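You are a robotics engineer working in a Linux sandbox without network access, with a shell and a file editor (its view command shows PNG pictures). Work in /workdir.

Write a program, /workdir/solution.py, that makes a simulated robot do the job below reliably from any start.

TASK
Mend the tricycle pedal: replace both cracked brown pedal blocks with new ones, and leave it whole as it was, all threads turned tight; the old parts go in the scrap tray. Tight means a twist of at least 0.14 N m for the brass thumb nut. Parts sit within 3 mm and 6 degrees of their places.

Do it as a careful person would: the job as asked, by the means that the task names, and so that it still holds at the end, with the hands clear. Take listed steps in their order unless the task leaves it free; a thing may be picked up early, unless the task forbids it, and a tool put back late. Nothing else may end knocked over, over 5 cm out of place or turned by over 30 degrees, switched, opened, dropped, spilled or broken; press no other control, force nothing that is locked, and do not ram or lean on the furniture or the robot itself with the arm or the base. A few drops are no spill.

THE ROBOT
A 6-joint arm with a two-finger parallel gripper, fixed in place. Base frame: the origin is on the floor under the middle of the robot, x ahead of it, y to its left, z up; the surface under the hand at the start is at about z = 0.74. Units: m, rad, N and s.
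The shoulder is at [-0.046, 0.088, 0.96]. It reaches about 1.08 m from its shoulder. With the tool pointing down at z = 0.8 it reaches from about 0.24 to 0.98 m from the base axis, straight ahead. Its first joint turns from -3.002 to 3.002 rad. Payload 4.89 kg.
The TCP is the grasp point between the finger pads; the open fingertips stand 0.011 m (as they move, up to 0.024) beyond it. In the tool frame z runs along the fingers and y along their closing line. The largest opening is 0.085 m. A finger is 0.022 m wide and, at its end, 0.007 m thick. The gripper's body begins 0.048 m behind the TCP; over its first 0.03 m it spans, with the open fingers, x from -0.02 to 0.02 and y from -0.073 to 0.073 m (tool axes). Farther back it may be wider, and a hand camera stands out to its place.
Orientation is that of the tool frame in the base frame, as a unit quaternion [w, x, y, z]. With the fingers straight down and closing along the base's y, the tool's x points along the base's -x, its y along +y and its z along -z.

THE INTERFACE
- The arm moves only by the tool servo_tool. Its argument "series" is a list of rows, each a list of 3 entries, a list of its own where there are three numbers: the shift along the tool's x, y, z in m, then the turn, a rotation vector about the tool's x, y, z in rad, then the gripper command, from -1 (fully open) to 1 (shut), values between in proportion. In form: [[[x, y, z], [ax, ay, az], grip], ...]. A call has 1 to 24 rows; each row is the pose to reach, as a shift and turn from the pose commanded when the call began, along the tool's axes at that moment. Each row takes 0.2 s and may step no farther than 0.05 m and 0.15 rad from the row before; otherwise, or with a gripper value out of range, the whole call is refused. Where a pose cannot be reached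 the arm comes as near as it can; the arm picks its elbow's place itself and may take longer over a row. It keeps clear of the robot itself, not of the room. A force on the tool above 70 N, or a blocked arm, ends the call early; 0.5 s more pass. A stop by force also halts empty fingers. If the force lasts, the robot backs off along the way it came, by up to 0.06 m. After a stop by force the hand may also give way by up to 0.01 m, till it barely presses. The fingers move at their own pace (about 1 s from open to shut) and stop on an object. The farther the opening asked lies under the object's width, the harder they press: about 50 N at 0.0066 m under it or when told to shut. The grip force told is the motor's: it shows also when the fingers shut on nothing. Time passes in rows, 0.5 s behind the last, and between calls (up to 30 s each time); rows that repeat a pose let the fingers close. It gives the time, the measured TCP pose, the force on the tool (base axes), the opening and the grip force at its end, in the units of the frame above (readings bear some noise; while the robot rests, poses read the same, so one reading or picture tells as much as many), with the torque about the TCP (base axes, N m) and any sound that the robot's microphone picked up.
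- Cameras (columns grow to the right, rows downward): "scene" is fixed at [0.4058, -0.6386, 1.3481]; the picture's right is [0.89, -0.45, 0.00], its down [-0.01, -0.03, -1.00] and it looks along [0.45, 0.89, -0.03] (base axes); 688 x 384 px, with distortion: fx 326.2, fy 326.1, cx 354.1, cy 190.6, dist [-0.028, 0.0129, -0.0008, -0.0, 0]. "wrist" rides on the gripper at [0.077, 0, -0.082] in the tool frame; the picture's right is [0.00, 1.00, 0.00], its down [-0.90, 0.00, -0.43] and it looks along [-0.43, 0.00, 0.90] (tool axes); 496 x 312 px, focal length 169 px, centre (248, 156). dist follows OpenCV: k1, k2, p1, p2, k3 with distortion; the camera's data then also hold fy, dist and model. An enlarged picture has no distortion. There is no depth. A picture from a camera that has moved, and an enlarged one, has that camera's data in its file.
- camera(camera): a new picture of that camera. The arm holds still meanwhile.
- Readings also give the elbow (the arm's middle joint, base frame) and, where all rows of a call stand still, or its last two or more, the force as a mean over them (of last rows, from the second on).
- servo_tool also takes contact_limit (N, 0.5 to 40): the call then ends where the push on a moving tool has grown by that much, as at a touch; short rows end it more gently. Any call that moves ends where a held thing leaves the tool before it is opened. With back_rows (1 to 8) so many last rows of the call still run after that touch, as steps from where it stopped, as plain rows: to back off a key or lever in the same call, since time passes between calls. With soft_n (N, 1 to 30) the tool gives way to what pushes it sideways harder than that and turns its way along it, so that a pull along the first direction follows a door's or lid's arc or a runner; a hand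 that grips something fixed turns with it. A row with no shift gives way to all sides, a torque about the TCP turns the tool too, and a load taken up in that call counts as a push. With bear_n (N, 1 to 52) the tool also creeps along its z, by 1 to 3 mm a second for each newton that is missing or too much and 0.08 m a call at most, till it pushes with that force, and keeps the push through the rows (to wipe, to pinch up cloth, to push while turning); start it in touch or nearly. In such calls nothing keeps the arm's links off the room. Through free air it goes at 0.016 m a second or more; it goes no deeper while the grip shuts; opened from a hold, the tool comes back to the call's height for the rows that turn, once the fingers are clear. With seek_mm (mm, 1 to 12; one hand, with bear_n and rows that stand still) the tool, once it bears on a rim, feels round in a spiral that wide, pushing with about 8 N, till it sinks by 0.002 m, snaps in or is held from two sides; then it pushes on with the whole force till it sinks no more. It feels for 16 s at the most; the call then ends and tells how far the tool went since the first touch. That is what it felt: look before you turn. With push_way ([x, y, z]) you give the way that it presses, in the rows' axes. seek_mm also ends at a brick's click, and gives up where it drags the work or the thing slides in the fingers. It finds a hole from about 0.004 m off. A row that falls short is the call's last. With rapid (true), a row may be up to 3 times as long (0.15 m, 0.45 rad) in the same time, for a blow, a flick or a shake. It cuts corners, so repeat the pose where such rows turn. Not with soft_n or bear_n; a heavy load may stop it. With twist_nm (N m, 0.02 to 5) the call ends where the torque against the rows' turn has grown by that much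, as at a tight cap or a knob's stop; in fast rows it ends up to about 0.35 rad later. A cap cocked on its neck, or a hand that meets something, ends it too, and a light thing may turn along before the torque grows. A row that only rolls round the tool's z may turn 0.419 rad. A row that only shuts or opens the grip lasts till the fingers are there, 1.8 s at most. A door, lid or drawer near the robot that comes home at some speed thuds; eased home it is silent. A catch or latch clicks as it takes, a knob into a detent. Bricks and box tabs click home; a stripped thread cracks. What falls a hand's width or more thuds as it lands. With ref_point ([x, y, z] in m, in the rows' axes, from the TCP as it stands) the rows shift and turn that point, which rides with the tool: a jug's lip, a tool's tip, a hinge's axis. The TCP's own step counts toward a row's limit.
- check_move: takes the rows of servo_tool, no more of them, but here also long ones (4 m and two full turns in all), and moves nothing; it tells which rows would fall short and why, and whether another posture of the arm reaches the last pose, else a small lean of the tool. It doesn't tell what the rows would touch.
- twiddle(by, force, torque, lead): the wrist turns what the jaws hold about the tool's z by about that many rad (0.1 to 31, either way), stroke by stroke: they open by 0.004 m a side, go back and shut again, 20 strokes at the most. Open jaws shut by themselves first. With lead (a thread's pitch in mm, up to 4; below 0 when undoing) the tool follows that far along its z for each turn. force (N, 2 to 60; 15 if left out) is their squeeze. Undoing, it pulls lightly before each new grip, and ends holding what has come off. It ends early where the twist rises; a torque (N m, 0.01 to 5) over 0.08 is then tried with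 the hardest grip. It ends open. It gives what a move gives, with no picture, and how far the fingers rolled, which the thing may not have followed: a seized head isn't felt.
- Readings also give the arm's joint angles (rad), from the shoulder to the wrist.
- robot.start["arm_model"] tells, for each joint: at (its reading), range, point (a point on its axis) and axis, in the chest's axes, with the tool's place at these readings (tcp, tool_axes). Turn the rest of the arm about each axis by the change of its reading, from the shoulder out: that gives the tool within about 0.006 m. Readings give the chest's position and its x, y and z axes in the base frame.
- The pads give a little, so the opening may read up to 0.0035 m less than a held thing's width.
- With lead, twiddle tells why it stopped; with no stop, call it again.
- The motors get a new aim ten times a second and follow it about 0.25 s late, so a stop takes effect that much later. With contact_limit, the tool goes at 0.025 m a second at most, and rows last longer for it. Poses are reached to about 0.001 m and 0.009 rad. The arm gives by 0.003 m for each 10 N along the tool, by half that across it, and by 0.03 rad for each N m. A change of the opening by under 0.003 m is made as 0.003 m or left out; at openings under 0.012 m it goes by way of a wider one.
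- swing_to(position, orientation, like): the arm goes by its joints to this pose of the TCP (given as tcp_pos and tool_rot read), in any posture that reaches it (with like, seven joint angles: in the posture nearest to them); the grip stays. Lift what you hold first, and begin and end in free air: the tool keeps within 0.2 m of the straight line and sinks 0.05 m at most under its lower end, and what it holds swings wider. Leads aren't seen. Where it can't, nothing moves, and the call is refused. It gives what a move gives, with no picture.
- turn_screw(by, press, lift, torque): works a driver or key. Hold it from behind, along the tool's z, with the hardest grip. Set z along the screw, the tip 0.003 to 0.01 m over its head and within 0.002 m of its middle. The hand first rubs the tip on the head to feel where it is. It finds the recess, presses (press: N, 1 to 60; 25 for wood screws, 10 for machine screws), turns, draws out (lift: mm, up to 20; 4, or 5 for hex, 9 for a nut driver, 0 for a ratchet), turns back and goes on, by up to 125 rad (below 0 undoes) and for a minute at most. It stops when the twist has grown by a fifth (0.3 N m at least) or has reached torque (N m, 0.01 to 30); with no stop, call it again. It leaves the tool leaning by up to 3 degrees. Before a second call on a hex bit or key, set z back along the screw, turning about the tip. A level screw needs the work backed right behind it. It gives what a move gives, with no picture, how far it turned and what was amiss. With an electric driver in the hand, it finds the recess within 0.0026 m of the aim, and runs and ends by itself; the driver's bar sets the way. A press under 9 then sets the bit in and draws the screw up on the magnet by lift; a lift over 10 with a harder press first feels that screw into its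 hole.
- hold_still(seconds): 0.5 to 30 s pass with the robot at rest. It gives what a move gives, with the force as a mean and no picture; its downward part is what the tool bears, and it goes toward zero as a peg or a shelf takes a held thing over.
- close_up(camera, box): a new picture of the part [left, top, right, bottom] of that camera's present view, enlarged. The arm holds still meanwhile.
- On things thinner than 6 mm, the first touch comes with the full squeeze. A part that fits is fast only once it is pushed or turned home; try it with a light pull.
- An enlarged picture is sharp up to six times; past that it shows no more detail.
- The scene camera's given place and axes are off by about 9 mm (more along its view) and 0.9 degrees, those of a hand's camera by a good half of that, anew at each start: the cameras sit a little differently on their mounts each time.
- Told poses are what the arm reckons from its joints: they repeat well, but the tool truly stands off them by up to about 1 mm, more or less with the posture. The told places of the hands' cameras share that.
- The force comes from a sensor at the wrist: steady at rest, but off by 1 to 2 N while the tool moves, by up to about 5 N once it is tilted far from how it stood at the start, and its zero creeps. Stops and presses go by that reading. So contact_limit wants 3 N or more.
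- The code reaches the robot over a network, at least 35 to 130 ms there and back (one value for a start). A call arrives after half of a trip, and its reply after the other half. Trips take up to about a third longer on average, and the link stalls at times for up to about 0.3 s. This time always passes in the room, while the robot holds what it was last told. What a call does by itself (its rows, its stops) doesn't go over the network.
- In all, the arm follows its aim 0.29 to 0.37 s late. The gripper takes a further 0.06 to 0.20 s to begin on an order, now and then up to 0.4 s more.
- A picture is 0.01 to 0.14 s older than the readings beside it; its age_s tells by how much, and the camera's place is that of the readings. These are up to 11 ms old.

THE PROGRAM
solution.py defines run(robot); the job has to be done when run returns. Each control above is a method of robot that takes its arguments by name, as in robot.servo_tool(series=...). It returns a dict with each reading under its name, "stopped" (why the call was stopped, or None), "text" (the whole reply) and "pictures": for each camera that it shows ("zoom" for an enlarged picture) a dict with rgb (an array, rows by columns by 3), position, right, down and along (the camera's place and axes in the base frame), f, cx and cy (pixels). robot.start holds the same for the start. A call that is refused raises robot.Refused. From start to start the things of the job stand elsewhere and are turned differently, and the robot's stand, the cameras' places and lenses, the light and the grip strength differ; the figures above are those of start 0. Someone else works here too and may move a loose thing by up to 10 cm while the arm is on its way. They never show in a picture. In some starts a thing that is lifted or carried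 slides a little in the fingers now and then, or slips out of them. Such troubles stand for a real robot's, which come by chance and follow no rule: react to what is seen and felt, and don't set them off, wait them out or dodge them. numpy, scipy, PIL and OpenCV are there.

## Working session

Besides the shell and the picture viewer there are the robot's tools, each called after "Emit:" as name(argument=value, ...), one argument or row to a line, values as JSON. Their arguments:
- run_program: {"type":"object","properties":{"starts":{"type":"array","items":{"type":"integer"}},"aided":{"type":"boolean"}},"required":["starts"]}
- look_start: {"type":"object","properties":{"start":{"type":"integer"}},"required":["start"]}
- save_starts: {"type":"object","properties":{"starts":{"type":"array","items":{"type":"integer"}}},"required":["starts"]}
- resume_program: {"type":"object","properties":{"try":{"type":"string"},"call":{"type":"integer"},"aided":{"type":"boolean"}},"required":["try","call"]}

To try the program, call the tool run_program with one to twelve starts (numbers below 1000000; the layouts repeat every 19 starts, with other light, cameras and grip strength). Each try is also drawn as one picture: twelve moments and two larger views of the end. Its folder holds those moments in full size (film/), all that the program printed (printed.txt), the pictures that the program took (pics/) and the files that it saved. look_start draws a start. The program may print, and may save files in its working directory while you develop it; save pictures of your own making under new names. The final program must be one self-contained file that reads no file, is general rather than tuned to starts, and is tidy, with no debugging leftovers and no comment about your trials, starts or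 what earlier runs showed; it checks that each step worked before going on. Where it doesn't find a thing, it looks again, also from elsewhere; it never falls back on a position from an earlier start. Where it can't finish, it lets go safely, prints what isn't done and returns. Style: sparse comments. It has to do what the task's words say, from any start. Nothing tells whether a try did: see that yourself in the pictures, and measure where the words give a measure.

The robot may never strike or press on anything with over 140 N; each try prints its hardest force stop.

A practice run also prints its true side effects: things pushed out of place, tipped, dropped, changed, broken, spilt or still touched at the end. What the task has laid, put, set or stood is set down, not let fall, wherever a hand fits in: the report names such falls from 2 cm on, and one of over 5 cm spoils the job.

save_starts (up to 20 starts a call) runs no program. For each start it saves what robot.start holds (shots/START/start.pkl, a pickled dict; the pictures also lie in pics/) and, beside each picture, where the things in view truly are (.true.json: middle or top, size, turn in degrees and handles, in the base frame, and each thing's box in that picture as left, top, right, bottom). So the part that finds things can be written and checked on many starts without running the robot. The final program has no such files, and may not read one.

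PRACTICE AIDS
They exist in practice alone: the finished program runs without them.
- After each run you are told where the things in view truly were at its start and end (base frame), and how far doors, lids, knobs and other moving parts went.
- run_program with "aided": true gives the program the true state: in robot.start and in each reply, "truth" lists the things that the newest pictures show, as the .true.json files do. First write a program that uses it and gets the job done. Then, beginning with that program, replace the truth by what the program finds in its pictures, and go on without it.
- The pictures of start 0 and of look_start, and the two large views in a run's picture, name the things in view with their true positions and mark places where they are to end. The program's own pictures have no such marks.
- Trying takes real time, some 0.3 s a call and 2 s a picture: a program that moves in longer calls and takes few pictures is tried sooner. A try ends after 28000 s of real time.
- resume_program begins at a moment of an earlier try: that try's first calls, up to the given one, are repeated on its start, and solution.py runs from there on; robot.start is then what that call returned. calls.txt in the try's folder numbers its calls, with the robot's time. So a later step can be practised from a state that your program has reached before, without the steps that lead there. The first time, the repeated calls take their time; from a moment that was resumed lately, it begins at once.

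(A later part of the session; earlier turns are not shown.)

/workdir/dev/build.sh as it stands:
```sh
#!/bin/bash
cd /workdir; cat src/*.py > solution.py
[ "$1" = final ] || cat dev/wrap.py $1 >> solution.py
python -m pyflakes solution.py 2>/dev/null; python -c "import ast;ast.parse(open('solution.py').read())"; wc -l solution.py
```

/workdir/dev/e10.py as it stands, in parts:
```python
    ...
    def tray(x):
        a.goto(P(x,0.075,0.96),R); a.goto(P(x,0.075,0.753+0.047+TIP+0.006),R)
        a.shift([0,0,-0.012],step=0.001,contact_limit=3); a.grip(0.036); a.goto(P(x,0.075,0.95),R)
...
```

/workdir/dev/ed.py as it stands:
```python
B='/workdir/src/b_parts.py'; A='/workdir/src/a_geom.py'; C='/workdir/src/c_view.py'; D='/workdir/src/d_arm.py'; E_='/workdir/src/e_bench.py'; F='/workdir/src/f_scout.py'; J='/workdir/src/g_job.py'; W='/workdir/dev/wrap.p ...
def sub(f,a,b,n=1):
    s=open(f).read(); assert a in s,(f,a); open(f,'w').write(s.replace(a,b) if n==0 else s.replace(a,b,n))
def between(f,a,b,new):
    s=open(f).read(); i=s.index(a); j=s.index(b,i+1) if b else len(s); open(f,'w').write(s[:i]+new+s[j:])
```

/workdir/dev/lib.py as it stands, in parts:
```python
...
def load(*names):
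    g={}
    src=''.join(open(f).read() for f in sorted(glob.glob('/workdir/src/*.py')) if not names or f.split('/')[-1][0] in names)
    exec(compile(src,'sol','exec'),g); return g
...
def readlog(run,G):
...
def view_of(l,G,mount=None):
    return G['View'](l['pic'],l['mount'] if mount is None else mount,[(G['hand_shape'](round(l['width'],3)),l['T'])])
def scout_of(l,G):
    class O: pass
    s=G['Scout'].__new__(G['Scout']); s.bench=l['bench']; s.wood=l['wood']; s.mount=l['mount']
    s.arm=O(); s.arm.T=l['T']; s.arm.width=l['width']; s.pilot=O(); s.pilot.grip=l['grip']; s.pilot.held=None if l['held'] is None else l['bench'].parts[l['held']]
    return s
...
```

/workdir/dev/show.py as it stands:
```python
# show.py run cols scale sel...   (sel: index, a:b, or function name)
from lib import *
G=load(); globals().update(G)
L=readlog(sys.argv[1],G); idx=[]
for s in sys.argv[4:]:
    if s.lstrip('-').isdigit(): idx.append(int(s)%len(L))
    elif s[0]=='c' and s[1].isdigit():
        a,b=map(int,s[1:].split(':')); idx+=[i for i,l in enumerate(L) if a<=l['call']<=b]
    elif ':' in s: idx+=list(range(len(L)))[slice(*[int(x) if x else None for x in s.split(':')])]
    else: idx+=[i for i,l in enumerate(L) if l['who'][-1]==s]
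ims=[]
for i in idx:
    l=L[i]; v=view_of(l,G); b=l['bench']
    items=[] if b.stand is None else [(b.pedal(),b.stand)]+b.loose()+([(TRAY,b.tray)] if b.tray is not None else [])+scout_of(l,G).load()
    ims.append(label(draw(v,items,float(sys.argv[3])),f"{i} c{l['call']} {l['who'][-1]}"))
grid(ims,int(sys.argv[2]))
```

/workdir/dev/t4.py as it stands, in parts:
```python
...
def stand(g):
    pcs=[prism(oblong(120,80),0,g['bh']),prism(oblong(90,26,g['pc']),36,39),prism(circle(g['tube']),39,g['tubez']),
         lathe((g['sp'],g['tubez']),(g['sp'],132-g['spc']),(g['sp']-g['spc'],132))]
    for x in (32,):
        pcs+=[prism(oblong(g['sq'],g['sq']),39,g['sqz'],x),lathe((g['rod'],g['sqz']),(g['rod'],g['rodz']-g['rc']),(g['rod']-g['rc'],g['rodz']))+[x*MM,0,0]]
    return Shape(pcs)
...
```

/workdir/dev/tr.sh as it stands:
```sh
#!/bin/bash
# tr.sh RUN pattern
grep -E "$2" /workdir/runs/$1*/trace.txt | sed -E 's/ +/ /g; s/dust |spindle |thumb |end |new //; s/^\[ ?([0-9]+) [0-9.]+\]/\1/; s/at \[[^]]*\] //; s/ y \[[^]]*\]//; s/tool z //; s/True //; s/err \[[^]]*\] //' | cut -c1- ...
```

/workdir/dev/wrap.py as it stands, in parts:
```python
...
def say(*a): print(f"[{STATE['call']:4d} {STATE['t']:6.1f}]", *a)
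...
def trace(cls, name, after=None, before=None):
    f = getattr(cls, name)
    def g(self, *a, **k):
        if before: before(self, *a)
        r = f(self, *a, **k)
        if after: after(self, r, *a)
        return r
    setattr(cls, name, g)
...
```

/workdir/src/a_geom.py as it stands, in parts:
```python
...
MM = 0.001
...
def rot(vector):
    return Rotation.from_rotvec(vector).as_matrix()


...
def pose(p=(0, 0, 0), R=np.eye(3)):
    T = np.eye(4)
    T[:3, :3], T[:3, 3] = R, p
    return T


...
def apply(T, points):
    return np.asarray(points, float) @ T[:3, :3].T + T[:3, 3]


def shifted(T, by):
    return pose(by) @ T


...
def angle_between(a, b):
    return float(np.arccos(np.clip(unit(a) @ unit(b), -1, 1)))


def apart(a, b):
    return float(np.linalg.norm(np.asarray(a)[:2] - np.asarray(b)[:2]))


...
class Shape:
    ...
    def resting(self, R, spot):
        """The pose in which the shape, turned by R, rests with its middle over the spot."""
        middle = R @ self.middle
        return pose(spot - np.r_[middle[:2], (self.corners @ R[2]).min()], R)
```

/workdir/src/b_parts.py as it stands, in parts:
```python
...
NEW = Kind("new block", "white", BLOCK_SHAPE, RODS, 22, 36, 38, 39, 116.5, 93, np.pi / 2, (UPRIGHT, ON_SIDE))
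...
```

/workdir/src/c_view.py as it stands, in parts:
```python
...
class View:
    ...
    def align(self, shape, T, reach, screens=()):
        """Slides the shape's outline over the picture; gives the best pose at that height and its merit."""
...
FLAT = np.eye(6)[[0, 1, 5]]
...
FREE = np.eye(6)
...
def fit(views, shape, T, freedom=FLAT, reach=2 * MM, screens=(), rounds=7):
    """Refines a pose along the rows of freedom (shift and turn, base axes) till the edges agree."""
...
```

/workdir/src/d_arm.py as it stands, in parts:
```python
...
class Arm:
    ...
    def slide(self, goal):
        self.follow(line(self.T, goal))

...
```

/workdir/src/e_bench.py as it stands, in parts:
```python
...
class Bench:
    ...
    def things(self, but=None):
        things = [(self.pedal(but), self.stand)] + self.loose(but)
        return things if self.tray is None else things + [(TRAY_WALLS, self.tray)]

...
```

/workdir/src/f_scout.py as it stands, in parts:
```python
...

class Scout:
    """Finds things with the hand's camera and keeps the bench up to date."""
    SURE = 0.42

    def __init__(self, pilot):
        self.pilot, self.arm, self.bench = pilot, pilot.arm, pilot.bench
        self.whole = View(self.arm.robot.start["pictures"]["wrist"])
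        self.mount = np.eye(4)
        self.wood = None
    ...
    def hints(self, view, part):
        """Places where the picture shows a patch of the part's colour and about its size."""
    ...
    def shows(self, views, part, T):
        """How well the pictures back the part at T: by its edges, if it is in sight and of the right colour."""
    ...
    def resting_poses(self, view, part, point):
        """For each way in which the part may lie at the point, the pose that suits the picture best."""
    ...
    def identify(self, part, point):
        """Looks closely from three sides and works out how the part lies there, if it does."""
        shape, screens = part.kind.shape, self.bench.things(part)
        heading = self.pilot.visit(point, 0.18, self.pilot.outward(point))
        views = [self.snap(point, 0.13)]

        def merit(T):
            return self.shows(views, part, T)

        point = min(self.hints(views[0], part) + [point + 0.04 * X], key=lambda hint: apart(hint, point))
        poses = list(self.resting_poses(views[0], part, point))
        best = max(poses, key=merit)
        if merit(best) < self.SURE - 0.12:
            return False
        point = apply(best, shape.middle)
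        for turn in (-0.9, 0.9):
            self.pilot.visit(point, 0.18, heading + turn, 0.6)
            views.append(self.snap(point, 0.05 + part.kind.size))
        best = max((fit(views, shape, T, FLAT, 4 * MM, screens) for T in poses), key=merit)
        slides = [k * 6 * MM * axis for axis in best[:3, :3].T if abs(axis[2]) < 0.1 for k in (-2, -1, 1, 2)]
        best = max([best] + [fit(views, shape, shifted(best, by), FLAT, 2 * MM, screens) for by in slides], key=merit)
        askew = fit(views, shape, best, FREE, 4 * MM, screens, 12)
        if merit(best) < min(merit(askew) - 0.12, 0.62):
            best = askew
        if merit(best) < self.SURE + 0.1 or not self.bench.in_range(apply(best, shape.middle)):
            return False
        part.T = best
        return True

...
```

```bash
cd /workdir && python dev/show.py 031_start4 3 1 c845:876 2>&1 | tail -3
```

```text
(no output)
```

View /workdir/dev/m.png

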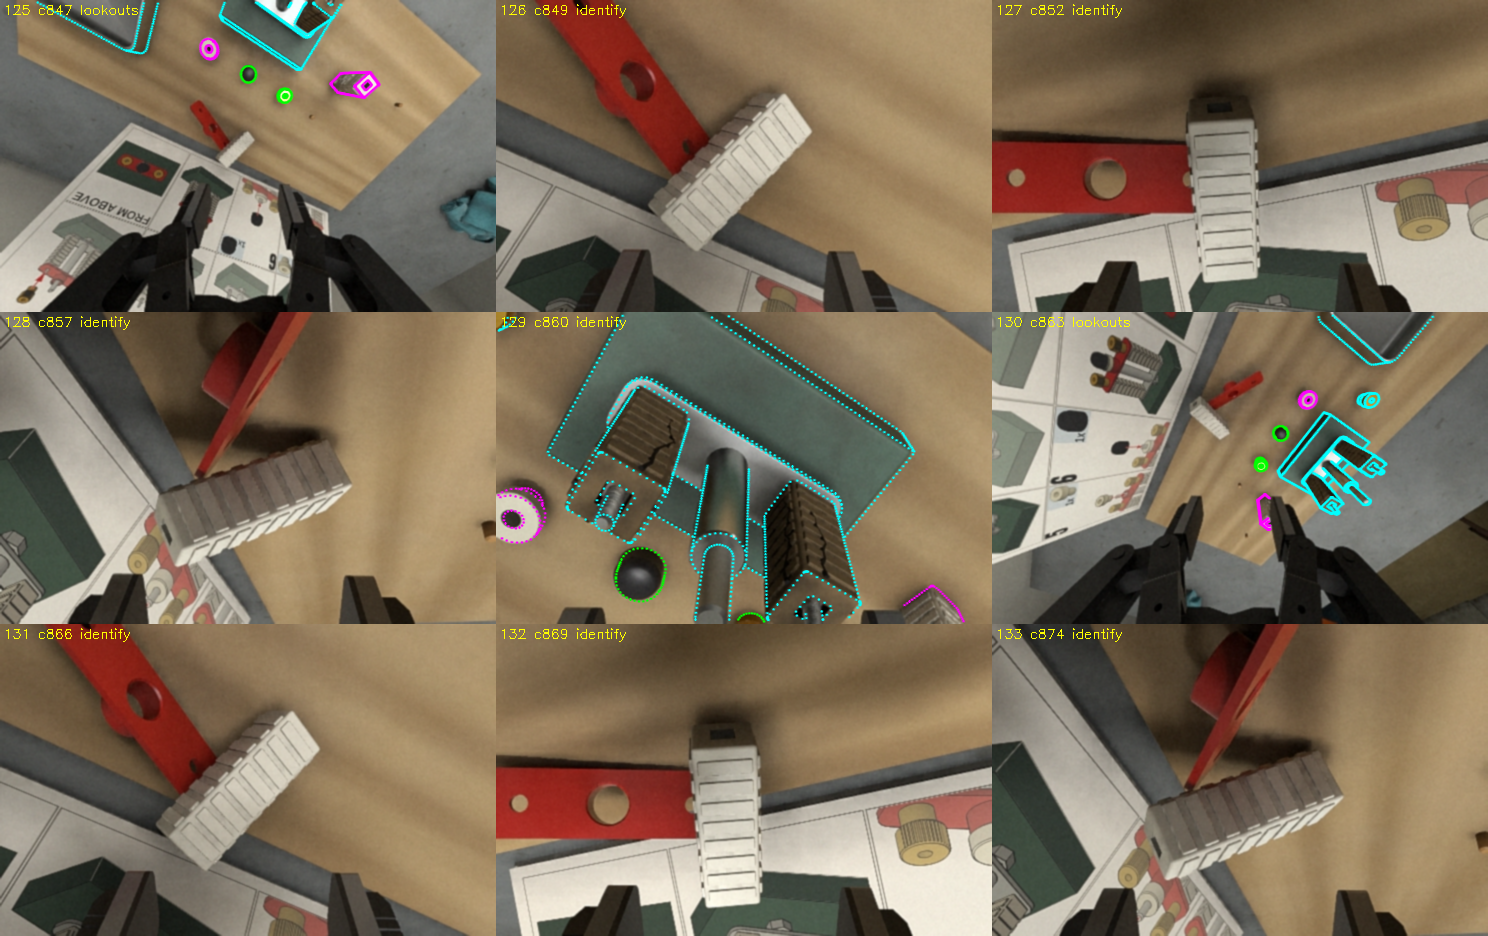

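```bash
cd /workdir/dev && cat > t28.py <<'E'
from lib import *
import time
G=load(); globals().update(G)
L=readlog('031_start4',G)
for calls in ((849,852,857),(866,869,874)):
    ls=[l for l in L if l['call'] in calls]; views=[view_of(l,G) for l in ls]; s=scout_of(ls[0],G); part=s.bench.parts[2]; shape=NEW.shape
    screens=s.bench.things(part); merit=lambda T: s.shows(views,part,T)
    point=min(s.hints(views[0],part),key=lambda h: apart(h,[0.799,0.389]))
    poses=list(s.resting_poses(views[0],part,point))
    best=max((fit(views,shape,T,FLAT,4*MM,screens) for T in poses),key=merit); print(merit(best))
    t0=time.time(); out=[]
    middle=apply(best,shape.middle); spot=np.r_[middle[:2],apply(best,shape.corners)[:,2].min()]
    for axis in best[:3,:3].T:
        if abs(axis[2])>0.5: continue
        for a in (-0.6,-0.3,0.3,0.6):
            T=shape.resting(rot(a*axis)@best[:3,:3],spot)
            T=views[0].align(shape,T,0.02,screens)[0]
            T=fit(views,shape,T,FREE,5*MM,screens,12); out.append((merit(T),T)); print(axis.round(1),a,round(merit(T),2),apply(T,shape.middle),np.degrees(angle_between(T[:3,2],Z)).round())
    print(time.time()-t0, [(t['centre'],t['tilt']) for t in ls[0]['truth'] if 'new white' in t['name']])
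E
python t28.py
```

```text
0.3665462473369599
[-0.2 -1.   0. ] -0.6 0.34 [0.809  0.3793 0.7744] 59.0
[-0.2 -1.   0. ] -0.3 0.44 [0.8098 0.3868 0.7666] 73.0
[-0.2 -1.   0. ] 0.3 0.59 [0.7998 0.3838 0.7716] 114.0
[-0.2 -1.   0. ] 0.6 0.77 [0.7991 0.3837 0.7743] 119.0
[-1.   0.2  0. ] -0.6 0.41 [0.801  0.389  0.7635] 93.0
[-1.   0.2  0. ] -0.3 0.43 [0.8016 0.3887 0.7626] 92.0
[-1.   0.2  0. ] 0.3 0.37 [0.801  0.3872 0.7625] 94.0
[-1.   0.2  0. ] 0.6 0.39 [0.8002 0.3855 0.7635] 95.0
1.899285078048706 [([0.799, 0.384, 0.775], 62), ([0.639, 0.477, 0.781], 0)]
0.36143942328738254
[-0.2 -1.   0. ] -0.6 0.36 [0.8092 0.3791 0.7742] 59.0
[-0.2 -1.   0. ] -0.3 0.38 [0.8029 0.3892 0.7673] 73.0
[-0.2 -1.   0. ] 0.3 0.59 [0.7998 0.384  0.771 ] 112.0
[-0.2 -1.   0. ] 0.6 0.79 [0.7993 0.3837 0.7744] 118.0
[-1.   0.2  0. ] -0.6 0.42 [0.8013 0.389  0.763 ] 92.0
[-1.   0.2  0. ] -0.3 0.43 [0.8014 0.3891 0.7625] 91.0
[-1.   0.2  0. ] 0.3 0.37 [0.8008 0.3875 0.7628] 92.0
[-1.   0.2  0. ] 0.6 0.4 [0.7993 0.3858 0.7643] 95.0
1.9299676418304443 [([0.799, 0.384, 0.775], 62), ([0.639, 0.477, 0.781], 0)]
```

```bash
cd /workdir/dev && cat > p16.py <<'E'
from ed import *
sub(F,'''        askew = fit(views, shape, best, FREE, 4 * MM, screens, 12)
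        if merit(best) < min(merit(askew) - 0.12, 0.62):
            best = askew
''','''        if merit(best) < self.SURE + 0.2:
            guesses = [best] + [views[0].align(shape, T, 0.02, screens)[0] for T in propped(shape, best)]
            askew = max((fit(views, shape, T, FREE, 5 * MM, screens, 12) for T in guesses), key=merit)
            if merit(askew) > merit(best) + 0.12:
                best = askew
''')
sub(F,'''class Scout:''','''def propped(shape, T):
    """Poses in which a shape that seems to lie at T leans on something instead."""
    spot = np.r_[apply(T, shape.middle)[:2], apply(T, shape.corners)[:, 2].min()]
    axes = [axis for axis in T[:3, :3].T if abs(axis[2]) < 0.5]
    return [shape.resting(rot(angle * axis) @ T[:3, :3], spot) for axis in axes for angle in (-0.6, -0.3, 0.3, 0.6)]


class Scout:''')
E
python p16.py; cd ..; dev/build.sh dev/e15.py
```

```text
1928 solution.py
```

Emit:
run_program(
  starts=[4,7,12],
  aided=true,
)

```text
start 4: the program ran to its end; ended at 1291 s after 792 calls; force stops 0; side effects: none; picture: runs/032_start4/film.png
truly, at the start (base frame, m): new white pedal block middle [0.69, 0.582, 0.781], turned 125.0 degrees; new white pedal block middle [0.639, 0.477, 0.781], turned -11.0 degrees; red end plate middle [0.615, 0.35, 0.858], turned -90.0 degrees; nylon spindle bush middle [0.615, 0.35, 0.863], turned -90.0 degrees; brass thumb nut middle [0.615, 0.382, 0.865], turned -90.0 degrees; brass thumb nut middle [0.615, 0.318, 0.865], turned -90.0 degrees; black dust cap middle [0.615, 0.35, 0.88], turned -90.0 degrees; cracked brown pedal block middle [0.615, 0.382, 0.82], turned -90.0 degrees; cracked brown pedal block middle [0.615, 0.318, 0.82], turned -90.0 degrees; scrap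 tray top [0.69, 0.145, 0.753], turned -90.0 degrees; pedal stand middle [0.615, 0.35, 0.815], turned -90.0 degrees; scrap tray middle [0.69, 0.145, 0.763], turned -90.0 degrees; pedal board middle [0.68, 0.35, 0.749], turned -90.0 degrees
truly, at the end (base frame, m): new white pedal block middle [0.588, 0.457, 0.781], turned -63.0 degrees; new white pedal block middle [0.639, 0.477, 0.781], turned -11.0 degrees; red end plate middle [0.754, 0.352, 0.755], turned -93.0 degrees; brass thumb nut middle [0.695, 0.411, 0.759], turned -27.0 degrees; brass thumb nut middle [0.619, 0.247, 0.759], turned -84.0 degrees; black dust cap middle [0.693, 0.351, 0.757], turned 0.0 degrees; cracked brown pedal block middle [0.615, 0.382, 0.82], turned -90.0 degrees; cracked brown pedal block middle [0.615, 0.318, 0.82], turned -90.0 degrees; scrap tray top [0.69, 0.145, 0.753], turned -90.0 degrees; pedal stand middle [0.615, 0.35, 0.815], turned -90.0 degrees; pedal board middle [0.68, 0.35, 0.749], turned -90.0 degrees; scrap tray middle [0.69, 0.145, 0.763], turned -90.0 degrees; pedal leaflet middle [0.948, 0.423, 0.873], turned -89.0 degrees
[ 792 1291.0] cpu 93 pictures 119

start 7: the program ran to its end; ended at 1384 s after 859 calls; force stops 0; side effects: none; picture: runs/032_start7/film.png
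truly, at the start (base frame, m): new white pedal block middle [0.175, 0.868, 0.781], turned -179.0 degrees; new white pedal block middle [0.123, 0.727, 0.781], turned 173.0 degrees; red end plate middle [0.293, 0.647, 0.858], turned -45.0 degrees; nylon spindle bush middle [0.293, 0.647, 0.863], turned -45.0 degrees; brass thumb nut middle [0.271, 0.67, 0.865], turned -45.0 degrees; brass thumb nut middle [0.316, 0.624, 0.865], turned -45.0 degrees; black dust cap middle [0.293, 0.647, 0.88], turned -45.0 degrees; cracked brown pedal block middle [0.271, 0.67, 0.82], turned -45.0 degrees; cracked brown pedal block middle [0.316, 0.624, 0.82], turned -45.0 degrees; scrap tray top [0.491, 0.555, 0.753], turned -45.0 degrees
truly, at the end (base frame, m): new white pedal block middle [0.175, 0.868, 0.781], turned -179.0 degrees; new white pedal block middle [0.327, 0.534, 0.781], turned 55.0 degrees; red end plate middle [0.21, 0.736, 0.755], turned 67.0 degrees; nylon spindle bush middle [0.39, 0.661, 0.757], turned 0.0 degrees; brass thumb nut middle [0.368, 0.576, 0.759], turned -33.0 degrees; cracked brown pedal block middle [0.271, 0.67, 0.82], turned -45.0 degrees; cracked brown pedal block middle [0.316, 0.625, 0.82], turned -45.0 degrees; scrap tray top [0.491, 0.555, 0.753], turned -45.0 degrees; pedal stand middle [0.293, 0.647, 0.815], turned -45.0 degrees; scrap tray middle [0.491, 0.555, 0.763], turned -45.0 degrees; pedal board middle [0.339, 0.693, 0.749], turned -45.0 degrees; pedal leaflet middle [0.523, 0.877, 0.873], turned -45.0 degrees
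[ 859 1384.0] cpu 97 pictures 135

start 12: the program ran to its end; ended at 1367 s after 849 calls; force stops 0; side effects: none; picture: runs/032_start12/film.png
truly, at the start (base frame, m): new white pedal block middle [0.13, 0.725, 0.781], turned -108.0 degrees; new white pedal block middle [0.088, 0.877, 0.781], turned 32.0 degrees; red end plate middle [0.223, 0.647, 0.858], turned -45.0 degrees; nylon spindle bush middle [0.223, 0.647, 0.863], turned -45.0 degrees; brass thumb nut middle [0.2, 0.67, 0.865], turned -45.0 degrees; brass thumb nut middle [0.245, 0.624, 0.865], turned -45.0 degrees; black dust cap middle [0.223, 0.647, 0.88], turned -45.0 degrees; cracked brown pedal block middle [0.2, 0.67, 0.82], turned -45.0 degrees; cracked brown pedal block middle [0.245, 0.624, 0.82], turned -45.0 degrees; scrap tray top [0.421, 0.555, 0.753], turned -45.0 degrees; pedal stand middle [0.223, 0.647, 0.815], turned -45.0 degrees; scrap tray middle [0.421, 0.555, 0.763], turned -45.0 degrees; pedal board middle [0.269, 0.693, 0.749], turned -45.0 degrees
truly, at the end (base frame, m): new white pedal block middle [0.13, 0.726, 0.781], turned -108.0 degrees; new white pedal block middle [0.183, 0.757, 0.781], turned 174.0 degrees; red end plate middle [0.321, 0.744, 0.755], turned -24.0 degrees; nylon spindle bush middle [0.32, 0.66, 0.757], turned 0.0 degrees; brass thumb nut middle [0.236, 0.745, 0.759], turned 22.0 degrees; brass thumb nut middle [0.299, 0.575, 0.759], turned -32.0 degrees; black dust cap middle [0.278, 0.703, 0.757], turned 45.0 degrees; cracked brown pedal block middle [0.2, 0.67, 0.82], turned -45.0 degrees; cracked brown pedal block middle [0.245, 0.624, 0.82], turned -45.0 degrees; scrap tray top [0.421, 0.555, 0.753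], turned -45.0 degrees; pedal stand middle [0.222, 0.647, 0.815], turned -45.0 degrees; pedal board middle [0.269, 0.693, 0.749], turned -45.0 degrees; pedal leaflet middle [0.462, 0.877, 0.873], turned -45.0 degrees; scrap tray middle [0.421, 0.555, 0.763], turned -45.0 degrees
Trying again: nothing between the fingers
Trying again: nothing between the fingers
Trying again: nothing between the fingers
[ 849 1366.8] cpu 92 pictures 133
```

```bash
cd /workdir && head -30 dev/e16.py; echo ......; head -30 dev/e13.py; grep -l "REMEASURED" runs/*/trace.txt | tail; grep -h "refine .* False" runs/02[6-9]*/trace.txt runs/03*/trace.txt | head
```

```text
def _run(robot):
    r = robot._r
    def pr(x): print('P', np.round(x['tcp_pos'],4), np.round(x['wrist_force'],1), np.round(x['ft_torque'],3), x['grip_width'], x['stopped'])
    pr(r.start)
    g = 1 - 2*0.036/0.085
    x = r.servo_tool(series=[[[0,0,0.004*k],[0,0,0],g] for k in range(1,17)], contact_limit=5); pr(x)
    x = r.hold_still(seconds=1); pr(x)
    p = r.camera(camera='scene')['pictures']['scene']
    P = np.array(x['tcp_pos']) - p['position']
    u = p['cx'] + p['f'] * (P @ p['right']) / (P @ p['along']); v = p['cy'] + p['f'] * (P @ p['down']) / (P @ p['along'])
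    r.close_up(camera='scene', box=[int(u-57), int(v-45), int(u+57), int(v+19)])
    r.camera(camera='wrist')
    x = r.servo_tool(series=[[[0,0,0.001*k],[0,0,0],g] for k in range(1,4)], contact_limit=5); pr(x)
    x = r.hold_still(seconds=1); pr(x)
......
def _run(robot):
    f = Fitter(robot); arm = f.arm
    cap, bush, plate = Part(CAP, 0.0), Part(BUSH, 0.0), Part(PLATE, 0.0)
    nuts, old = [Part(NUT, post) for post in POSTS], [Part(OLD, post) for post in POSTS]
    f.bench.parts = [*old, plate, *nuts, bush, cap]
    f.persist(f.get_bearings); f.persist(f.lay_aside, cap); f.persist(f.lay_aside, bush)
    last = {}
    note = arm.note
    def n2(r): last['r'] = r; note(r)
    arm.note = n2
    for nut, by in zip(nuts, (20 * MM, 10 * MM)):
        arm.spread(0.032)
        tool = f.go_over_post(lambda: from_above(NUT, f.bench.seat(NUT, nut.post), f.work_heading()), 0.04)
        f.close_on(nut, f.bench.seat(NUT, nut.post), tool, NUT.width)
        def yaw():
            T = robot.camera(camera='wrist')['truth']
            t = min((t for t in T if 'nut' in t['name']), key=lambda t: apart(t['centre'], tool[:3, 3]))
            return t['yaw'], [t['yaw'] for t in T if 'stand' in t['name']]
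        def step(a, tag, rests=2):
            arm.twist(a); L = [arm.torque[2]]
            for _ in range(rests): arm.rest(); L.append(arm.torque[2])
            say(tag, round(arm.roll, 3), np.array(L), arm.force, arm.width, last['r']['grip_force'], yaw())
            return np.median(L)
        f.regrip(tool, 1.0); arm.squeeze(NUT.width, 20 * MM)
        def slow(a, nm, per):
            n = min(24, int(round(abs(a) / per)))
            arm.servo([np.r_[0, 0, 0, Z * np.sign(a) * per * k] for k in range(1, n + 1)], twist_nm=nm)
            say('do', nm, bool(arm.stopped), round(arm.roll, 3), arm.torque[2], arm.width, yaw())
            return bool(arm.stopped)
        per = 0.02 if by > 15 * MM else 0.05
runs/029_start10/trace.txt
runs/029_start20/trace.txt
runs/029_start21/trace.txt
runs/029_start22/trace.txt
runs/029_start31/trace.txt
runs/029_start34/trace.txt
runs/030_start10/trace.txt
runs/030_start29/trace.txt
runs/030_start33/trace.txt
runs/032_start12/trace.txt
[ 335  535.3] refine spindle bush False None 0.38
[ 479  761.8] refine thumb nut False None 0.0
[ 482  765.3] refine new block False None 0.4
[ 709 1157.9] refine end plate False None 0.17
[ 808 1306.4] refine new block False None 0.33
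[ 490  788.2] refine end plate False None 0.27
[ 483  789.3] refine end plate False None 0.34
[ 480  776.1] refine end plate False None 0.13
```

```bash
cd /workdir/dev && cat > t29.py <<'E'
import glob,pickle,numpy as np,json,re,os
seen=set()
for f in sorted(glob.glob('/workdir/runs/0[23]*/log.pkl'))[::-1]:
    s=int(f.split('start')[1].split('/')[0])
    if s in seen: continue
    try: L=pickle.load(open(f,'rb'))
    except Exception: continue
    if len(L)<25 or not L[0].get('truth'): continue
    seen.add(s)
    first={}
    p=f'/workdir/shots/{s%19}/pics'
    for j in glob.glob(p+'/*.true.json'):
        d=json.load(open(j)); d=d if isinstance(d,list) else d.get('things',d)
        for t in d:
            if 'centre' in t: first.setdefault(t['name'],[]).append(t['centre'])
    done=set()
    for l in L:
        for t in l['truth'] or []:
            n=t['name']
            if 'centre' not in t: continue
            if any(k in n for k in ('nut','cap','bush','plate','cracked')) and l['call']>66: continue
            if 'new white' in n and l['call']>300: continue
            if n not in first: first[n]=[t['centre']]; continue
            d=min(np.linalg.norm(np.subtract(t['centre'],c)) for c in first[n])
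            if d>0.015 and n not in done: done.add(n); print(f.split('/')[-2],n,'call',l['call'],round(d,3))
print(sorted(seen))
E
python t29.py
```

```text
030_start48 brass thumb nut call 3 0.064
030_start29 brass thumb nut call 4 0.064
030_start10 brass thumb nut call 3 0.064
023_start17 brass thumb nut call 4 0.065
[0, 1, 2, 3, 4, 5, 6, 7, 8, 9, 10, 11, 12, 14, 16, 17, 18, 19, 20, 21, 22, 23, 24, 29, 31, 32, 33, 34, 48]
```

```bash
cd /workdir && grep -B2 -A2 "refine .* False" runs/02[4-9]*/trace.txt runs/030*/trace.txt | sed -E 's/ +/ /g; s/runs\///; s/\/trace.txt//' | cut -c1-150 | head -60
```

```text
024_start12-[ 85 151.6] pick dust cap tool z [-0.67 0.24 -0.7 ] y [-0.34 -0.94 0. ] width 22
024_start12-[ 90 160.6] refine dust cap True at [0.2042 0.771 0.7571] tilt 180.0 err [-0.8 -0. 0.1] true tilt 180 0.77
024_start12:[ 111 194.6] refine dust cap False None 0.14
024_start12-[ 111 194.6] set_down True tool z [-0.51 0.48 -0.71] at [0.2871 0.7123 0.7598] tilt 90.0 err [ 12.1 -11.7 2.8] true tilt 180
024_start12-[ 119 210.6] identify dust cap [-0.047 1.047 0.757] False None 0.41
--
024_start12-[ 147 256.7] == restage dust cap
024_start12-[ 147 256.7] pick dust cap tool z [-0.43 0.42 -0.8 ] y [0.7 0.72 0. ] width 21
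024_start12:[ 152 267.0] refine dust cap False None 0.37
024_start12-[ 160 282.1] identify dust cap [-0.046 1.047 0.757] False None 0.42
024_start12-[ 165 293.2] identify dust cap [0.286 0.714 0.757] True at [0.2865 0.7117 0.7611] tilt 61.2 err [-0.5 -1.3 4.1] true tilt 180 0.77
--
024_start4-[2194 2957.6] == restage spindle bush
024_start4-[2194 2957.6] pick spindle bush tool z [-0.21 -0.68 -0.7 ] y [ 0.95 -0.3 0. ] width 22
024_start4:[2197 2961.2] refine spindle bush False None 0.3
024_start4-[2206 2977.6] identify spindle bush [0.709 0.309 0.757] True at [0.7081 0.3062 0.7601] tilt 90.0 err [0.1 0.2 0.1] true tilt 90 0.86
024_start4-[2206 2977.6] == restage spindle bush
024_start4-[2206 2977.6] pick spindle bush tool z [-0.21 -0.68 -0.7 ] y [ 0.96 -0.29 0. ] width 22
024_start4:[2210 2985.2] refine spindle bush False None 0.24
024_start4-[2219 3001.7] identify spindle bush [0.709 0.309 0.757] True at [0.7081 0.3063 0.7601] tilt 90.0 err [0.1 0.3 0.1] true tilt 90 0.83
024_start4-[2219 3001.7] == restage spindle bush
--
024_start7-[ 97 183.0] == restage dust cap
024_start7-[ 97 183.0] pick dust cap tool z [-0.19 0.44 -0.88] y [0.92 0.4 0. ] width 21
024_start7:[ 102 191.1] refine dust cap False None 0.24
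024_start7-[ 113 211.2] identify dust cap [0.022 1.036 0.757] False None 0.44
024_start7-[ 119 223.6] identify dust cap [0.348 0.549 0.757] True at [0.3449 0.5452 0.7605] tilt 66.6 err [-2.1 -0.8 3.5] true tilt 180 0.8
--
024_start7-[ 141 254.8] set_down True tool z [-0.48 -0.09 -0.87] at [0.358 0.7139 0.7574] tilt 0.0 err [ 2. -3.1 -2.6] true tilt 114
024_start7-[ 141 254.8] pick dust cap tool z [ 0. 0. -1.] y [0.04 1. 0. ] width 22
024_start7:[ 145 259.3] refine dust cap False None 0.41
024_start7-[ 154 274.6] identify dust cap [-0.005 1.023 0.757] False None 0.39
024_start7-[ 160 285.0] identify dust cap [0.016 1.042 0.757] False None 0.44
--
025_start12-[ 92 161.9] pick dust cap tool z [ 0.7 -0.37 -0.61] y [-0.47 -0.88 0. ] width 22
025_start12-[ 97 171.0] refine dust cap True at [0.2732 0.75 0.7571] tilt 180.0 err [-0.8 -0. 0.1] true tilt 180 0.64
025_start12:[ 117 201.4] refine dust cap False None 0.1
025_start12-[ 117 201.4] set_down True tool z [ 0.05 0.71 -0.7 ] at [0.2869 0.5645 0.7608] tilt 81.5 err [ -2.1 -21.5 3.8] true tilt 180
025_start12-[ 130 218.1] identify dust cap [0.288 0.586 0.757] True at [0.2875 0.5857 0.7571] tilt 180.0 err [-1.5 -0.3 0.1] true tilt 180 0.7
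--
025_start12-[ 130 218.1] pick dust cap tool z [-0.58 0.55 -0.61] y [0.69 0.73 0. ] width 22
025_start12-[ 136 230.8] refine dust cap True at [0.2882 0.5857 0.7571] tilt 180.0 err [-0.8 -0.3 0.1] true tilt 180 0.53
025_start12:[ 156 262.3] refine dust cap False None 0.24
025_start12-[ 156 262.3] set_down True tool z [ 0.51 0.5 -0.7 ] at [0.2869 0.5645 0.7608] tilt 81.5 err [-16.1 -18.5 3.8] true tilt 180
025_start12-[ 169 279.7] identify dust cap [0.303 0.584 0.757] True at [0.3018 0.583 0.7571] tilt 180.0 err [-1.2 -0. 0.1] true tilt 180 0.7
--
025_start12-[ 169 279.7] pick dust cap tool z [-0.74 0.28 -0.61] y [0.35 0.94 0. ] width 22
025_start12-[ 175 291.7] refine dust cap True at [0.3026 0.5829 0.7571] tilt 180.0 err [-0.4 -0.1 0.1] true tilt 180 0.58
025_start12:[ 195 321.9] refine dust cap False None 0.27
025_start12-[ 195 321.9] set_down True tool z [ 0.51 0.5 -0.7 ] at [0.2869 0.5645 0.7608] tilt 81.5 err [-14.1 -12.5 3.8] true tilt 180
025_start12-[ 208 339.3] identify dust cap [0.301 0.578 0.757] True at [0.3002 0.5774 0.7571] tilt 180.0 err [-0.8 0.4 0.1] true tilt 180 0.7
--
025_start12-[ 208 339.3] pick dust cap tool z [ 0.29 0.74 -0.61] y [ 0.93 -0.36 0. ] width 22
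025_start12-[ 215 355.9] refine dust cap True at [0.3001 0.577 0.7571] tilt 180.0 err [-0.9 -0. 0.1] true tilt 180 0.76
025_start12:[ 236 390.2] refine dust cap False None 0.09
025_start12-[ 236 390.2] set_down True tool z [-0.02 0.72 -0.7 ] at [0.2869 0.5645 0.7608] tilt 81.5 err [ 0.9 -20.5 3.8] true tilt 180
025_start12-[ 251 409.2] identify dust cap [0.286 0.586 0.757] False None 0.33
--
025_start12-[ 269 434.9] pick dust cap tool z [-0.58 0.55 -0.61] y [0.69 0.72 0. ] width 21
025_start12-[ 275 447.3] refine dust cap True at [0.2787 0.5296 0.7571] tilt 180.0 err [-0.3 -0.4 0.1] true tilt 180 0.55
```

```bash
cd /workdir && cat > dev/e17.py <<'E'

RNG = np.random.default_rng(5)
def jolt(T, mid, what):
    a = RNG.uniform(0, 6.28); d = RNG.uniform(0.03, 0.09) * np.array([np.cos(a), np.sin(a), 0]); turn = RNG.uniform(-0.3, 0.3)
    say('JOLT', what, d.round(3), round(turn, 2))
    return pose(mid + d) @ pose(R=rot(Z * turn)) @ pose(-mid) @ T
COUNT = {}
def nth(key, which):
    COUNT[key] = COUNT.get(key, 0) + 1
    return COUNT[key] in which
def b_fetch(s, part):
    if part.T is not None and nth('fetch', (1, 3, 5)): part.T = jolt(part.T, apply(part.T, part.kind.shape.middle), part.kind.name)
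def b_scrap(s, part):
    if nth('scrap', (1,)): s.bench.tray = jolt(s.bench.tray, s.bench.tray[:3, 3], 'tray')
def b_post(s, *a):
    if nth('post', (2, 9)):
        s.arm.slide(shifted(s.arm.T, Z * max(0, 0.99 - s.arm.T[2, 3])))
        s.bench.stand = jolt(s.bench.stand, s.bench.stand[:3, 3], 'stand')
trace(Fitter, 'fetch', before=b_fetch); trace(Fitter, 'scrap', before=b_scrap); trace(Fitter, 'go_over_post', before=b_post)
_job = _run
def _run(robot):
    global RNG
    RNG = np.random.default_rng(int(np.asarray(robot.start['pictures']['wrist']['rgb']).sum()) % 100000)
    _job(robot)
E
dev/build.sh dev/e17.py
```

```text
1922 solution.py
```

Emit:
run_program(
  starts=[13,15,5,9],
  aided=true,
)

```text
start 13: the program ran to its end; ended at 857 s after 519 calls; force stops 0; side effects: none; picture: runs/033_start13/film.png
truly, at the start (base frame, m): new white pedal block middle [0.076, 0.908, 0.781], turned -139.0 degrees; new white pedal block middle [0.122, 0.864, 0.781], turned 120.0 degrees; red end plate middle [0.223, 0.647, 0.858], turned -45.0 degrees; nylon spindle bush middle [0.223, 0.647, 0.863], turned -45.0 degrees; brass thumb nut middle [0.2, 0.67, 0.865], turned -45.0 degrees; brass thumb nut middle [0.245, 0.624, 0.865], turned -45.0 degrees; black dust cap middle [0.223, 0.647, 0.88], turned -45.0 degrees; cracked brown pedal block middle [0.2, 0.67, 0.82], turned -45.0 degrees; cracked brown pedal block middle [0.245, 0.624, 0.82], turned -45.0 degrees; scrap tray top [0.421, 0.555, 0.753], turned -45.0 degrees; pedal stand middle [0.223, 0.647, 0.815], turned -45.0 degrees; scrap tray middle [0.421, 0.555, 0.763], turned -45.0 degrees; pedal board middle [0.269, 0.693, 0.749], turned -45.0 degrees
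truly, at the end (base frame, m): new white pedal block middle [0.199, 0.669, 0.82], turned -44.0 degrees; new white pedal block middle [0.245, 0.625, 0.82], turned 136.0 degrees; red end plate middle [0.14, 0.734, 0.755], turned -112.0 degrees; nylon spindle bush middle [0.319, 0.66, 0.757], turned 0.0 degrees; brass thumb nut middle [0.236, 0.746, 0.759], turned 22.0 degrees; brass thumb nut middle [0.299, 0.575, 0.759], turned -35.0 degrees; black dust cap middle [0.278, 0.701, 0.757], turned 45.0 degrees; cracked brown pedal block middle [0.441, 0.532, 0.785], turned -45.0 degrees; cracked brown pedal block middle [0.4, 0.575, 0.785], turned -123.0 degrees; scrap tray top [0.421, 0.555, 0.753], turned -45.0 degrees; pedal stand middle [0.223, 0.647, 0.815], turned -45.0 degrees; pedal board middle [0.269, 0.693, 0.749], turned -45.0 degrees; scrap tray middle [0.421, 0.555, 0.763], turned -45.0 degrees; pedal leaflet middle [0.448, 0.892, 0.873], turned -45.0 degrees
Stopped: the end plate lies where the hand can't get at it. Not done: fit the end plate; fit the thumb nut; fit the thumb nut; fit the spindle bush; fit the dust cap; see
[ 519  857.4] cpu 37 pictures 86

start 15: the program ran to its end; ended at 1579 s after 970 calls; force stops 0; side effects: none; picture: runs/033_start15/film.png
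truly, at the start (base frame, m): new white pedal block middle [0.081, 0.776, 0.781], turned 102.0 degrees; new white pedal block middle [0.022, 0.777, 0.781], turned -113.0 degrees; red end plate middle [0.187, 0.682, 0.858], turned -45.0 degrees; brass thumb nut middle [0.165, 0.705, 0.865], turned -45.0 degrees; brass thumb nut middle [0.21, 0.66, 0.865], turned -45.0 degrees; black dust cap middle [0.187, 0.682, 0.88], turned -45.0 degrees; cracked brown pedal block middle [0.165, 0.705, 0.82], turned -45.0 degrees; cracked brown pedal block middle [0.21, 0.66, 0.82], turned -45.0 degrees; scrap tray top [0.385, 0.59, 0.753], turned -45.0 degrees; pedal stand middle [0.187, 0.682, 0.815], turned -45.0 degrees
truly, at the end (base frame, m): new white pedal block middle [0.211, 0.661, 0.82], turned 135.0 degrees; new white pedal block middle [0.165, 0.706, 0.82], turned -45.0 degrees; red end plate middle [0.189, 0.684, 0.858], turned -45.0 degrees; nylon spindle bush middle [0.189, 0.683, 0.863], turned 68.0 degrees; brass thumb nut middle [0.165, 0.706, 0.865], turned -46.0 degrees; brass thumb nut middle [0.211, 0.661, 0.865], turned -123.0 degrees; black dust cap middle [0.188, 0.683, 0.88], turned -27.0 degrees; cracked brown pedal block middle [0.407, 0.57, 0.785], turned -45.0 degrees; cracked brown pedal block middle [0.365, 0.612, 0.785], turned -119.0 degrees; scrap tray top [0.386, 0.591, 0.753], turned -45.0 degrees; scrap tray middle [0.386, 0.591, 0.763], turned -45.0 degrees; pedal stand middle [0.188, 0.683, 0.815], turned -45.0 degrees; pedal board middle [0.234, 0.729, 0.749], turned -45.0 degrees; pedal leaflet middle [0.407, 0.933, 0.873], turned -46.0 degrees; yellow duster middle [0.631, 0.314, 0.76], its own corners [[0.649, 0.377, 0.741],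 [0.731, 0.35, 0.741], [0.615, 0.335, 0.787], [0.538, 0.325, 0.741]], 21% lying open
The pedal is mended.
[ 970 1578.6] cpu 47 pictures 115

start 5: the program ran to its end; ended at 1543 s after 971 calls; force stops 0; side effects: none; picture: runs/033_start5/film.png
truly, at the start (base frame, m): new white pedal block middle [-0.025, 0.95, 0.781], turned 11.0 degrees; new white pedal block middle [-0.025, 0.795, 0.781], turned 68.0 degrees; red end plate middle [0.152, 0.718, 0.858], turned -45.0 degrees; brass thumb nut middle [0.129, 0.74, 0.865], turned -45.0 degrees; brass thumb nut middle [0.175, 0.695, 0.865], turned -45.0 degrees; black dust cap middle [0.152, 0.718, 0.88], turned -45.0 degrees; cracked brown pedal block middle [0.129, 0.74, 0.82], turned -45.0 degrees; cracked brown pedal block middle [0.175, 0.695, 0.82], turned -45.0 degrees; scrap tray top [0.35, 0.626, 0.753], turned -45.0 degrees
truly, at the end (base frame, m): new white pedal block middle [0.131, 0.742, 0.82], turned 44.0 degrees; new white pedal block middle [0.176, 0.696, 0.82], turned 135.0 degrees; red end plate middle [0.154, 0.719, 0.858], turned -45.0 degrees; nylon spindle bush middle [0.153, 0.719, 0.863], turned 62.0 degrees; brass thumb nut middle [0.13, 0.742, 0.865], turned 122.0 degrees; brass thumb nut middle [0.176, 0.696, 0.865], turned -129.0 degrees; black dust cap middle [0.153, 0.719, 0.88], turned -31.0 degrees; cracked brown pedal block middle [0.372, 0.604, 0.785], turned -45.0 degrees; cracked brown pedal block middle [0.329, 0.648, 0.785], turned -115.0 degrees; scrap tray top [0.351, 0.626, 0.753], turned -45.0 degrees; scrap tray middle [0.351, 0.626, 0.763], turned -45.0 degrees; pedal stand middle [0.153, 0.719, 0.815], turned -45.0 degrees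; pedal board middle [0.198, 0.764, 0.749], turned -45.0 degrees; pedal leaflet middle [0.386, 0.95, 0.873], turned -46.0 degrees; yellow duster middle [0.595, 0.349, 0.76], its own corners [[0.614, 0.412, 0.741], [0.696, 0.385, 0.741], [0.58, 0.37, 0.787], [0.502, 0.361, 0.741]], 21% lying open
The pedal is mended.
[ 971 1542.6] cpu 64 pictures 136

start 9: the program ran to its end; ended at 1429 s after 920 calls; force stops 0; side effects: none; picture: runs/033_start9/film.png
truly, at the start (base frame, m): new white pedal block middle [0.173, 0.843, 0.781], turned -32.0 degrees; new white pedal block middle [0.107, 0.822, 0.781], turned 61.0 degrees; red end plate middle [0.258, 0.612, 0.858], turned -45.0 degrees; nylon spindle bush middle [0.258, 0.612, 0.863], turned -45.0 degrees; brass thumb nut middle [0.235, 0.634, 0.865], turned -45.0 degrees; brass thumb nut middle [0.281, 0.589, 0.865], turned -45.0 degrees; black dust cap middle [0.258, 0.612, 0.88], turned -45.0 degrees; cracked brown pedal block middle [0.235, 0.634, 0.82], turned -45.0 degrees; cracked brown pedal block middle [0.281, 0.589, 0.82], turned -45.0 degrees; scrap tray top [0.456, 0.52, 0.753], turned -45.0 degrees; pedal stand middle [0.258, 0.612, 0.815], turned -45.0 degrees; pedal board middle [0.304, 0.658, 0.749], turned -45.0 degrees
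truly, at the end (base frame, m): new white pedal block middle [0.281, 0.589, 0.82], turned 135.0 degrees; new white pedal block middle [0.236, 0.634, 0.82], turned 135.0 degrees; red end plate middle [0.259, 0.611, 0.858], turned -44.0 degrees; brass thumb nut middle [0.236, 0.634, 0.865], turned -165.0 degrees; brass thumb nut middle [0.281, 0.589, 0.865], turned -118.0 degrees; black dust cap middle [0.259, 0.612, 0.88], turned -31.0 degrees; cracked brown pedal block middle [0.436, 0.54, 0.785], turned -127.0 degrees; cracked brown pedal block middle [0.478, 0.499, 0.785], turned -45.0 degrees; scrap tray top [0.457, 0.52, 0.753], turned -45.0 degrees; scrap tray middle [0.457, 0.52, 0.763], turned -45.0 degrees; pedal stand middle [0.259, 0.612, 0.815], turned -45.0 degrees; pedal board middle [0.304, 0.658, 0.749], turned -45.0 degrees; yellow duster middle [0.702, 0.243, 0.76], its own corners [[0.72, 0.306, 0.741], [0.802, 0.279, 0.741], [0.686, 0.264, 0.787], [0.608, 0.255, 0.741]], 21% lying open; pedal leaflet middle [0.453, 0.881, 0.873], turned -45.0 degrees
Trying again: the new block won't go home
The pedal is mended.
[ 920 1429.4] cpu 63 pictures 132
```

```bash
cd /workdir && dev/tr.sh 033_start9 "JOLT|REMEAS|pedal|Trying|sits_on|lowered|home|feel|stopped" 170 | sed -n 1,60p
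```

```text
7 pedal [0.2571 0.6142 0.749 ] yaw 135.30 true [0.258, 0.612, 0.815] -45.0 wood [0.1831 0.2989]
73 . servo_tool stopped: None heard: pop [0.2579 0.6118 0.9136] [ 0.8 0.3 -0.9] 0.0221
86 JOLT stand [-0.025 -0.017 0. ] 0.05
104 pedal [0.2591 0.6124 0.7498] yaw -45.02 true [0.258, 0.612, 0.815] -45.0 wood [0.181 0.3041]
113 REMEASURED [0.2586 0.6116 0.7498] yaw -45.06 true [0.258, 0.612, 0.815] -45.0
349 JOLT tray [ 0.05 -0.029 0. ] -0.29
389 JOLT block [ 0.058 -0.035 0. ] -0.06
415 feel False [-0.4 -0.6 -0.8] [0.2358 0.6343 0.9292] [ 1.5 -0.3 -1.1] 0.0212
419 feel False [-0.1 -0.2 -0.2] [0.2358 0.6343 0.9007] [ 0.7 -0.2 -0.7] 0.0212
419 lowered block [0. 0. 0.] [-0.1 -0.2 51.8] [ 0.7 -0.2 -0.7]
421 home block [ 0.2 0.1 -0.1] [-0.2 0. -0. ] [-0.2 -0.9 3.8]
428 sits_on block -0.032 0.0 0.8 tilt 0.0 true tilt 0
440 JOLT stand [0.038 0.011 0. ] 0.14
458 pedal [0.2594 0.6133 0.7498] yaw -45.02 true [0.259, 0.612, 0.815] -45.0 wood [0.1807 0.2981]
467 REMEASURED [0.2591 0.6116 0.7498] yaw -44.90 true [0.259, 0.612, 0.815] -45.0
470 feel False [ 0.5 -0.2 -0.1] [0.2813 0.59 0.9299] [ 0.9 0.5 -0.6] 0.0212
474 feel [0.9 0.2 7.1] [0.2813 0.59 0.9014] [ 0.4 -0.3 -1. ] 0.0212
478 feel [-0.6 0.3 6.6] [0.2821 0.59 0.9014] [ 0.3 -0.2 -0.6] 0.0212
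483 feel [-0.2 -0. 7.5] [0.2817 0.5907 0.9014] [ 0.1 0.2 -0.6] 0.0212
488 feel [ 0.2 -0.1 5.7] [0.2809 0.5907 0.9014] [-0.2 0.2 -0.8] 0.0212
493 feel False [ 0.4 -0.2 1. ] [0.2805 0.59 0.9014] [ 0.6 0.5 -0.8] 0.0212
493 lowered block [-0.8 0. 0. ] [ 0.4 -0.2 53. ] [ 0.6 0.5 -0.8]
Trying again: the block won't go home
516 REMEASURED [0.259 0.6115 0.7498] yaw -44.84 true [0.259, 0.612, 0.815] -45.0
542 feel False [ 0.1 0.4 -0.2] [0.2822 0.5888 0.9285] [ 0.2 0.3 -0.9] 0.0216
546 feel False [-0.5 0.6 -0.5] [0.2822 0.5888 0.9 ] [ 0.2 0.9 -0.8] 0.0216
546 lowered block [0. 0. 0.] [-0.5 0.6 51.5] [ 0.2 0.9 -0.8]
548 home block [-1. 0.5 0.6] [ 0. 0. -0.1] [-0.1 -1.4 6.1]
555 sits_on block 0.032 0.0 0.81 tilt 0.0 true tilt 0
555 JOLT plate [-0.033 -0.006 0. ] 0.26
607 feel False [-0.4 0. 0.4] [0.2589 0.6118 0.9137] [ 0. -0.2 -0.9] 0.0207
612 feel False [0. 0. 0.2] [0.2589 0.6118 0.8877] [-0.1 -0.3 -1. ] 0.0207
612 lowered plate [0. 0. 0.] [0. 0. 6.2] [-0.1 -0.3 -1. ]
613 home plate [ 0.4 -0.1 -0.1] [0. 0.2 0. ] [-0.5 -1.1 4.2]
621 sits_on plate 0.0 0.8 0.79 tilt 0.0 true tilt 0
636 feel False [-0.1 0.5 -0.1] [0.2365 0.6338 0.9053] [-0.4 0. -1.1] 0.0196
640 feel False [-0.5 0.4 -0.1] [0.2365 0.6338 0.8978] [ 0.3 0.3 -0.2] 0.0196
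640 lowered nut [0. 0. 0.] [-0.5 0.4 5.9] [ 0.3 0.3 -0.2]
722 sits_on nut -0.032 0.0 0.71 tilt 0.0 true tilt 0
722 JOLT nut [0.066 0.06 0. ] -0.15
770 feel False [ 0.2 -0.4 0.8] [0.2817 0.5888 0.9057] [ 0.4 0.2 -1. ] 0.02
774 feel False [-0.2 -0.2 0.2] [0.2817 0.5888 0.8982] [-2.6 0.4 0.3] 0.02
774 lowered nut [0. 0. 0.] [-0.2 -0.2 6.2] [-2.6 0.4 0.3]
856 sits_on nut 0.032 0.0 0.7 tilt 0.0 true tilt 0
871 feel False [-0.3 0.2 0.4] [0.2588 0.612 0.9199] [ 0. 0.1 -0.1] 0.0232
876 feel False [-0.2 0.2 0.7] [0.2588 0.612 0.8939] [-2.1 0.6 -0.2] 0.0232
876 lowered bush [0. 0. 0.] [-0.2 0.2 3.7] [-2.1 0.6 -0.2]
877 home bush [-0.2 0.2 0.1] [ 0.1 -0. 0. ] [-1.2 -1.8 5.7]
884 sits_on bush 0.0 0.0 0.53 tilt 0.0 true tilt 0
902 feel False [-0.5 0.4 0.2] [0.2588 0.6116 0.9119] [ 0.6 0.2 -0.9] 0.0216
906 feel False [-0. -0.3 0.2] [0.2588 0.6116 0.9039] [ 0.6 -1.2 -0.6] 0.0216
906 lowered cap [0. 0. 0.] [-0. -0.3 4.2] [ 0.6 -1.2 -0.6]
907 . servo_tool stopped: stopped in row 16: the force on the tool changed by as much heard: snap [0.2589 0.6112 0.9002] [1. 0.1 0.1] 0.0216
915 sits_on cap 0.0 0.0 0.82 tilt 0.0 true tilt 0
The pedal is mended.
```

```bash
cd /workdir && sed -n 30,60p dev/e13.py; ls -d runs/02[0-3]* | tr '\n' ' '; grep -l " do " runs/*/trace.txt runs/*/printed.txt 2>/dev/null
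```

```text
        per = 0.02 if by > 15 * MM else 0.05
        for nm in (0.2, 0.15, 0.12, 0.09, 0.06): 
            slow(-3 * per, nm, per)
        arm.twist(-1.0)
        say('loose', yaw())
        for nm in (0.05, 0.08, 0.11, 0.14, 0.17, 0.2, 0.23, 0.26, 0.3):
            for k in range(4 if nm < 0.1 else 2):
                for _ in range(2): arm.rest()
                if slow(1.2 if nm < 0.1 else 0.48, nm, per): break
            if arm.roll > 2.2: f.regrip(tool, 0.0); arm.squeeze(NUT.width, 20 * MM)
        f.let_go(0.026); f.rise()
runs/020_start1 runs/021_start1 runs/022_start3 runs/022_start4 runs/022_start6 runs/022_start7 runs/023_start0 runs/023_start10 runs/023_start14 runs/023_start16 runs/023_start17 runs/023_start18 runs/023_start5 runs/023_start9 runs/020_start1/trace.txt
runs/021_start1/trace.txt
```

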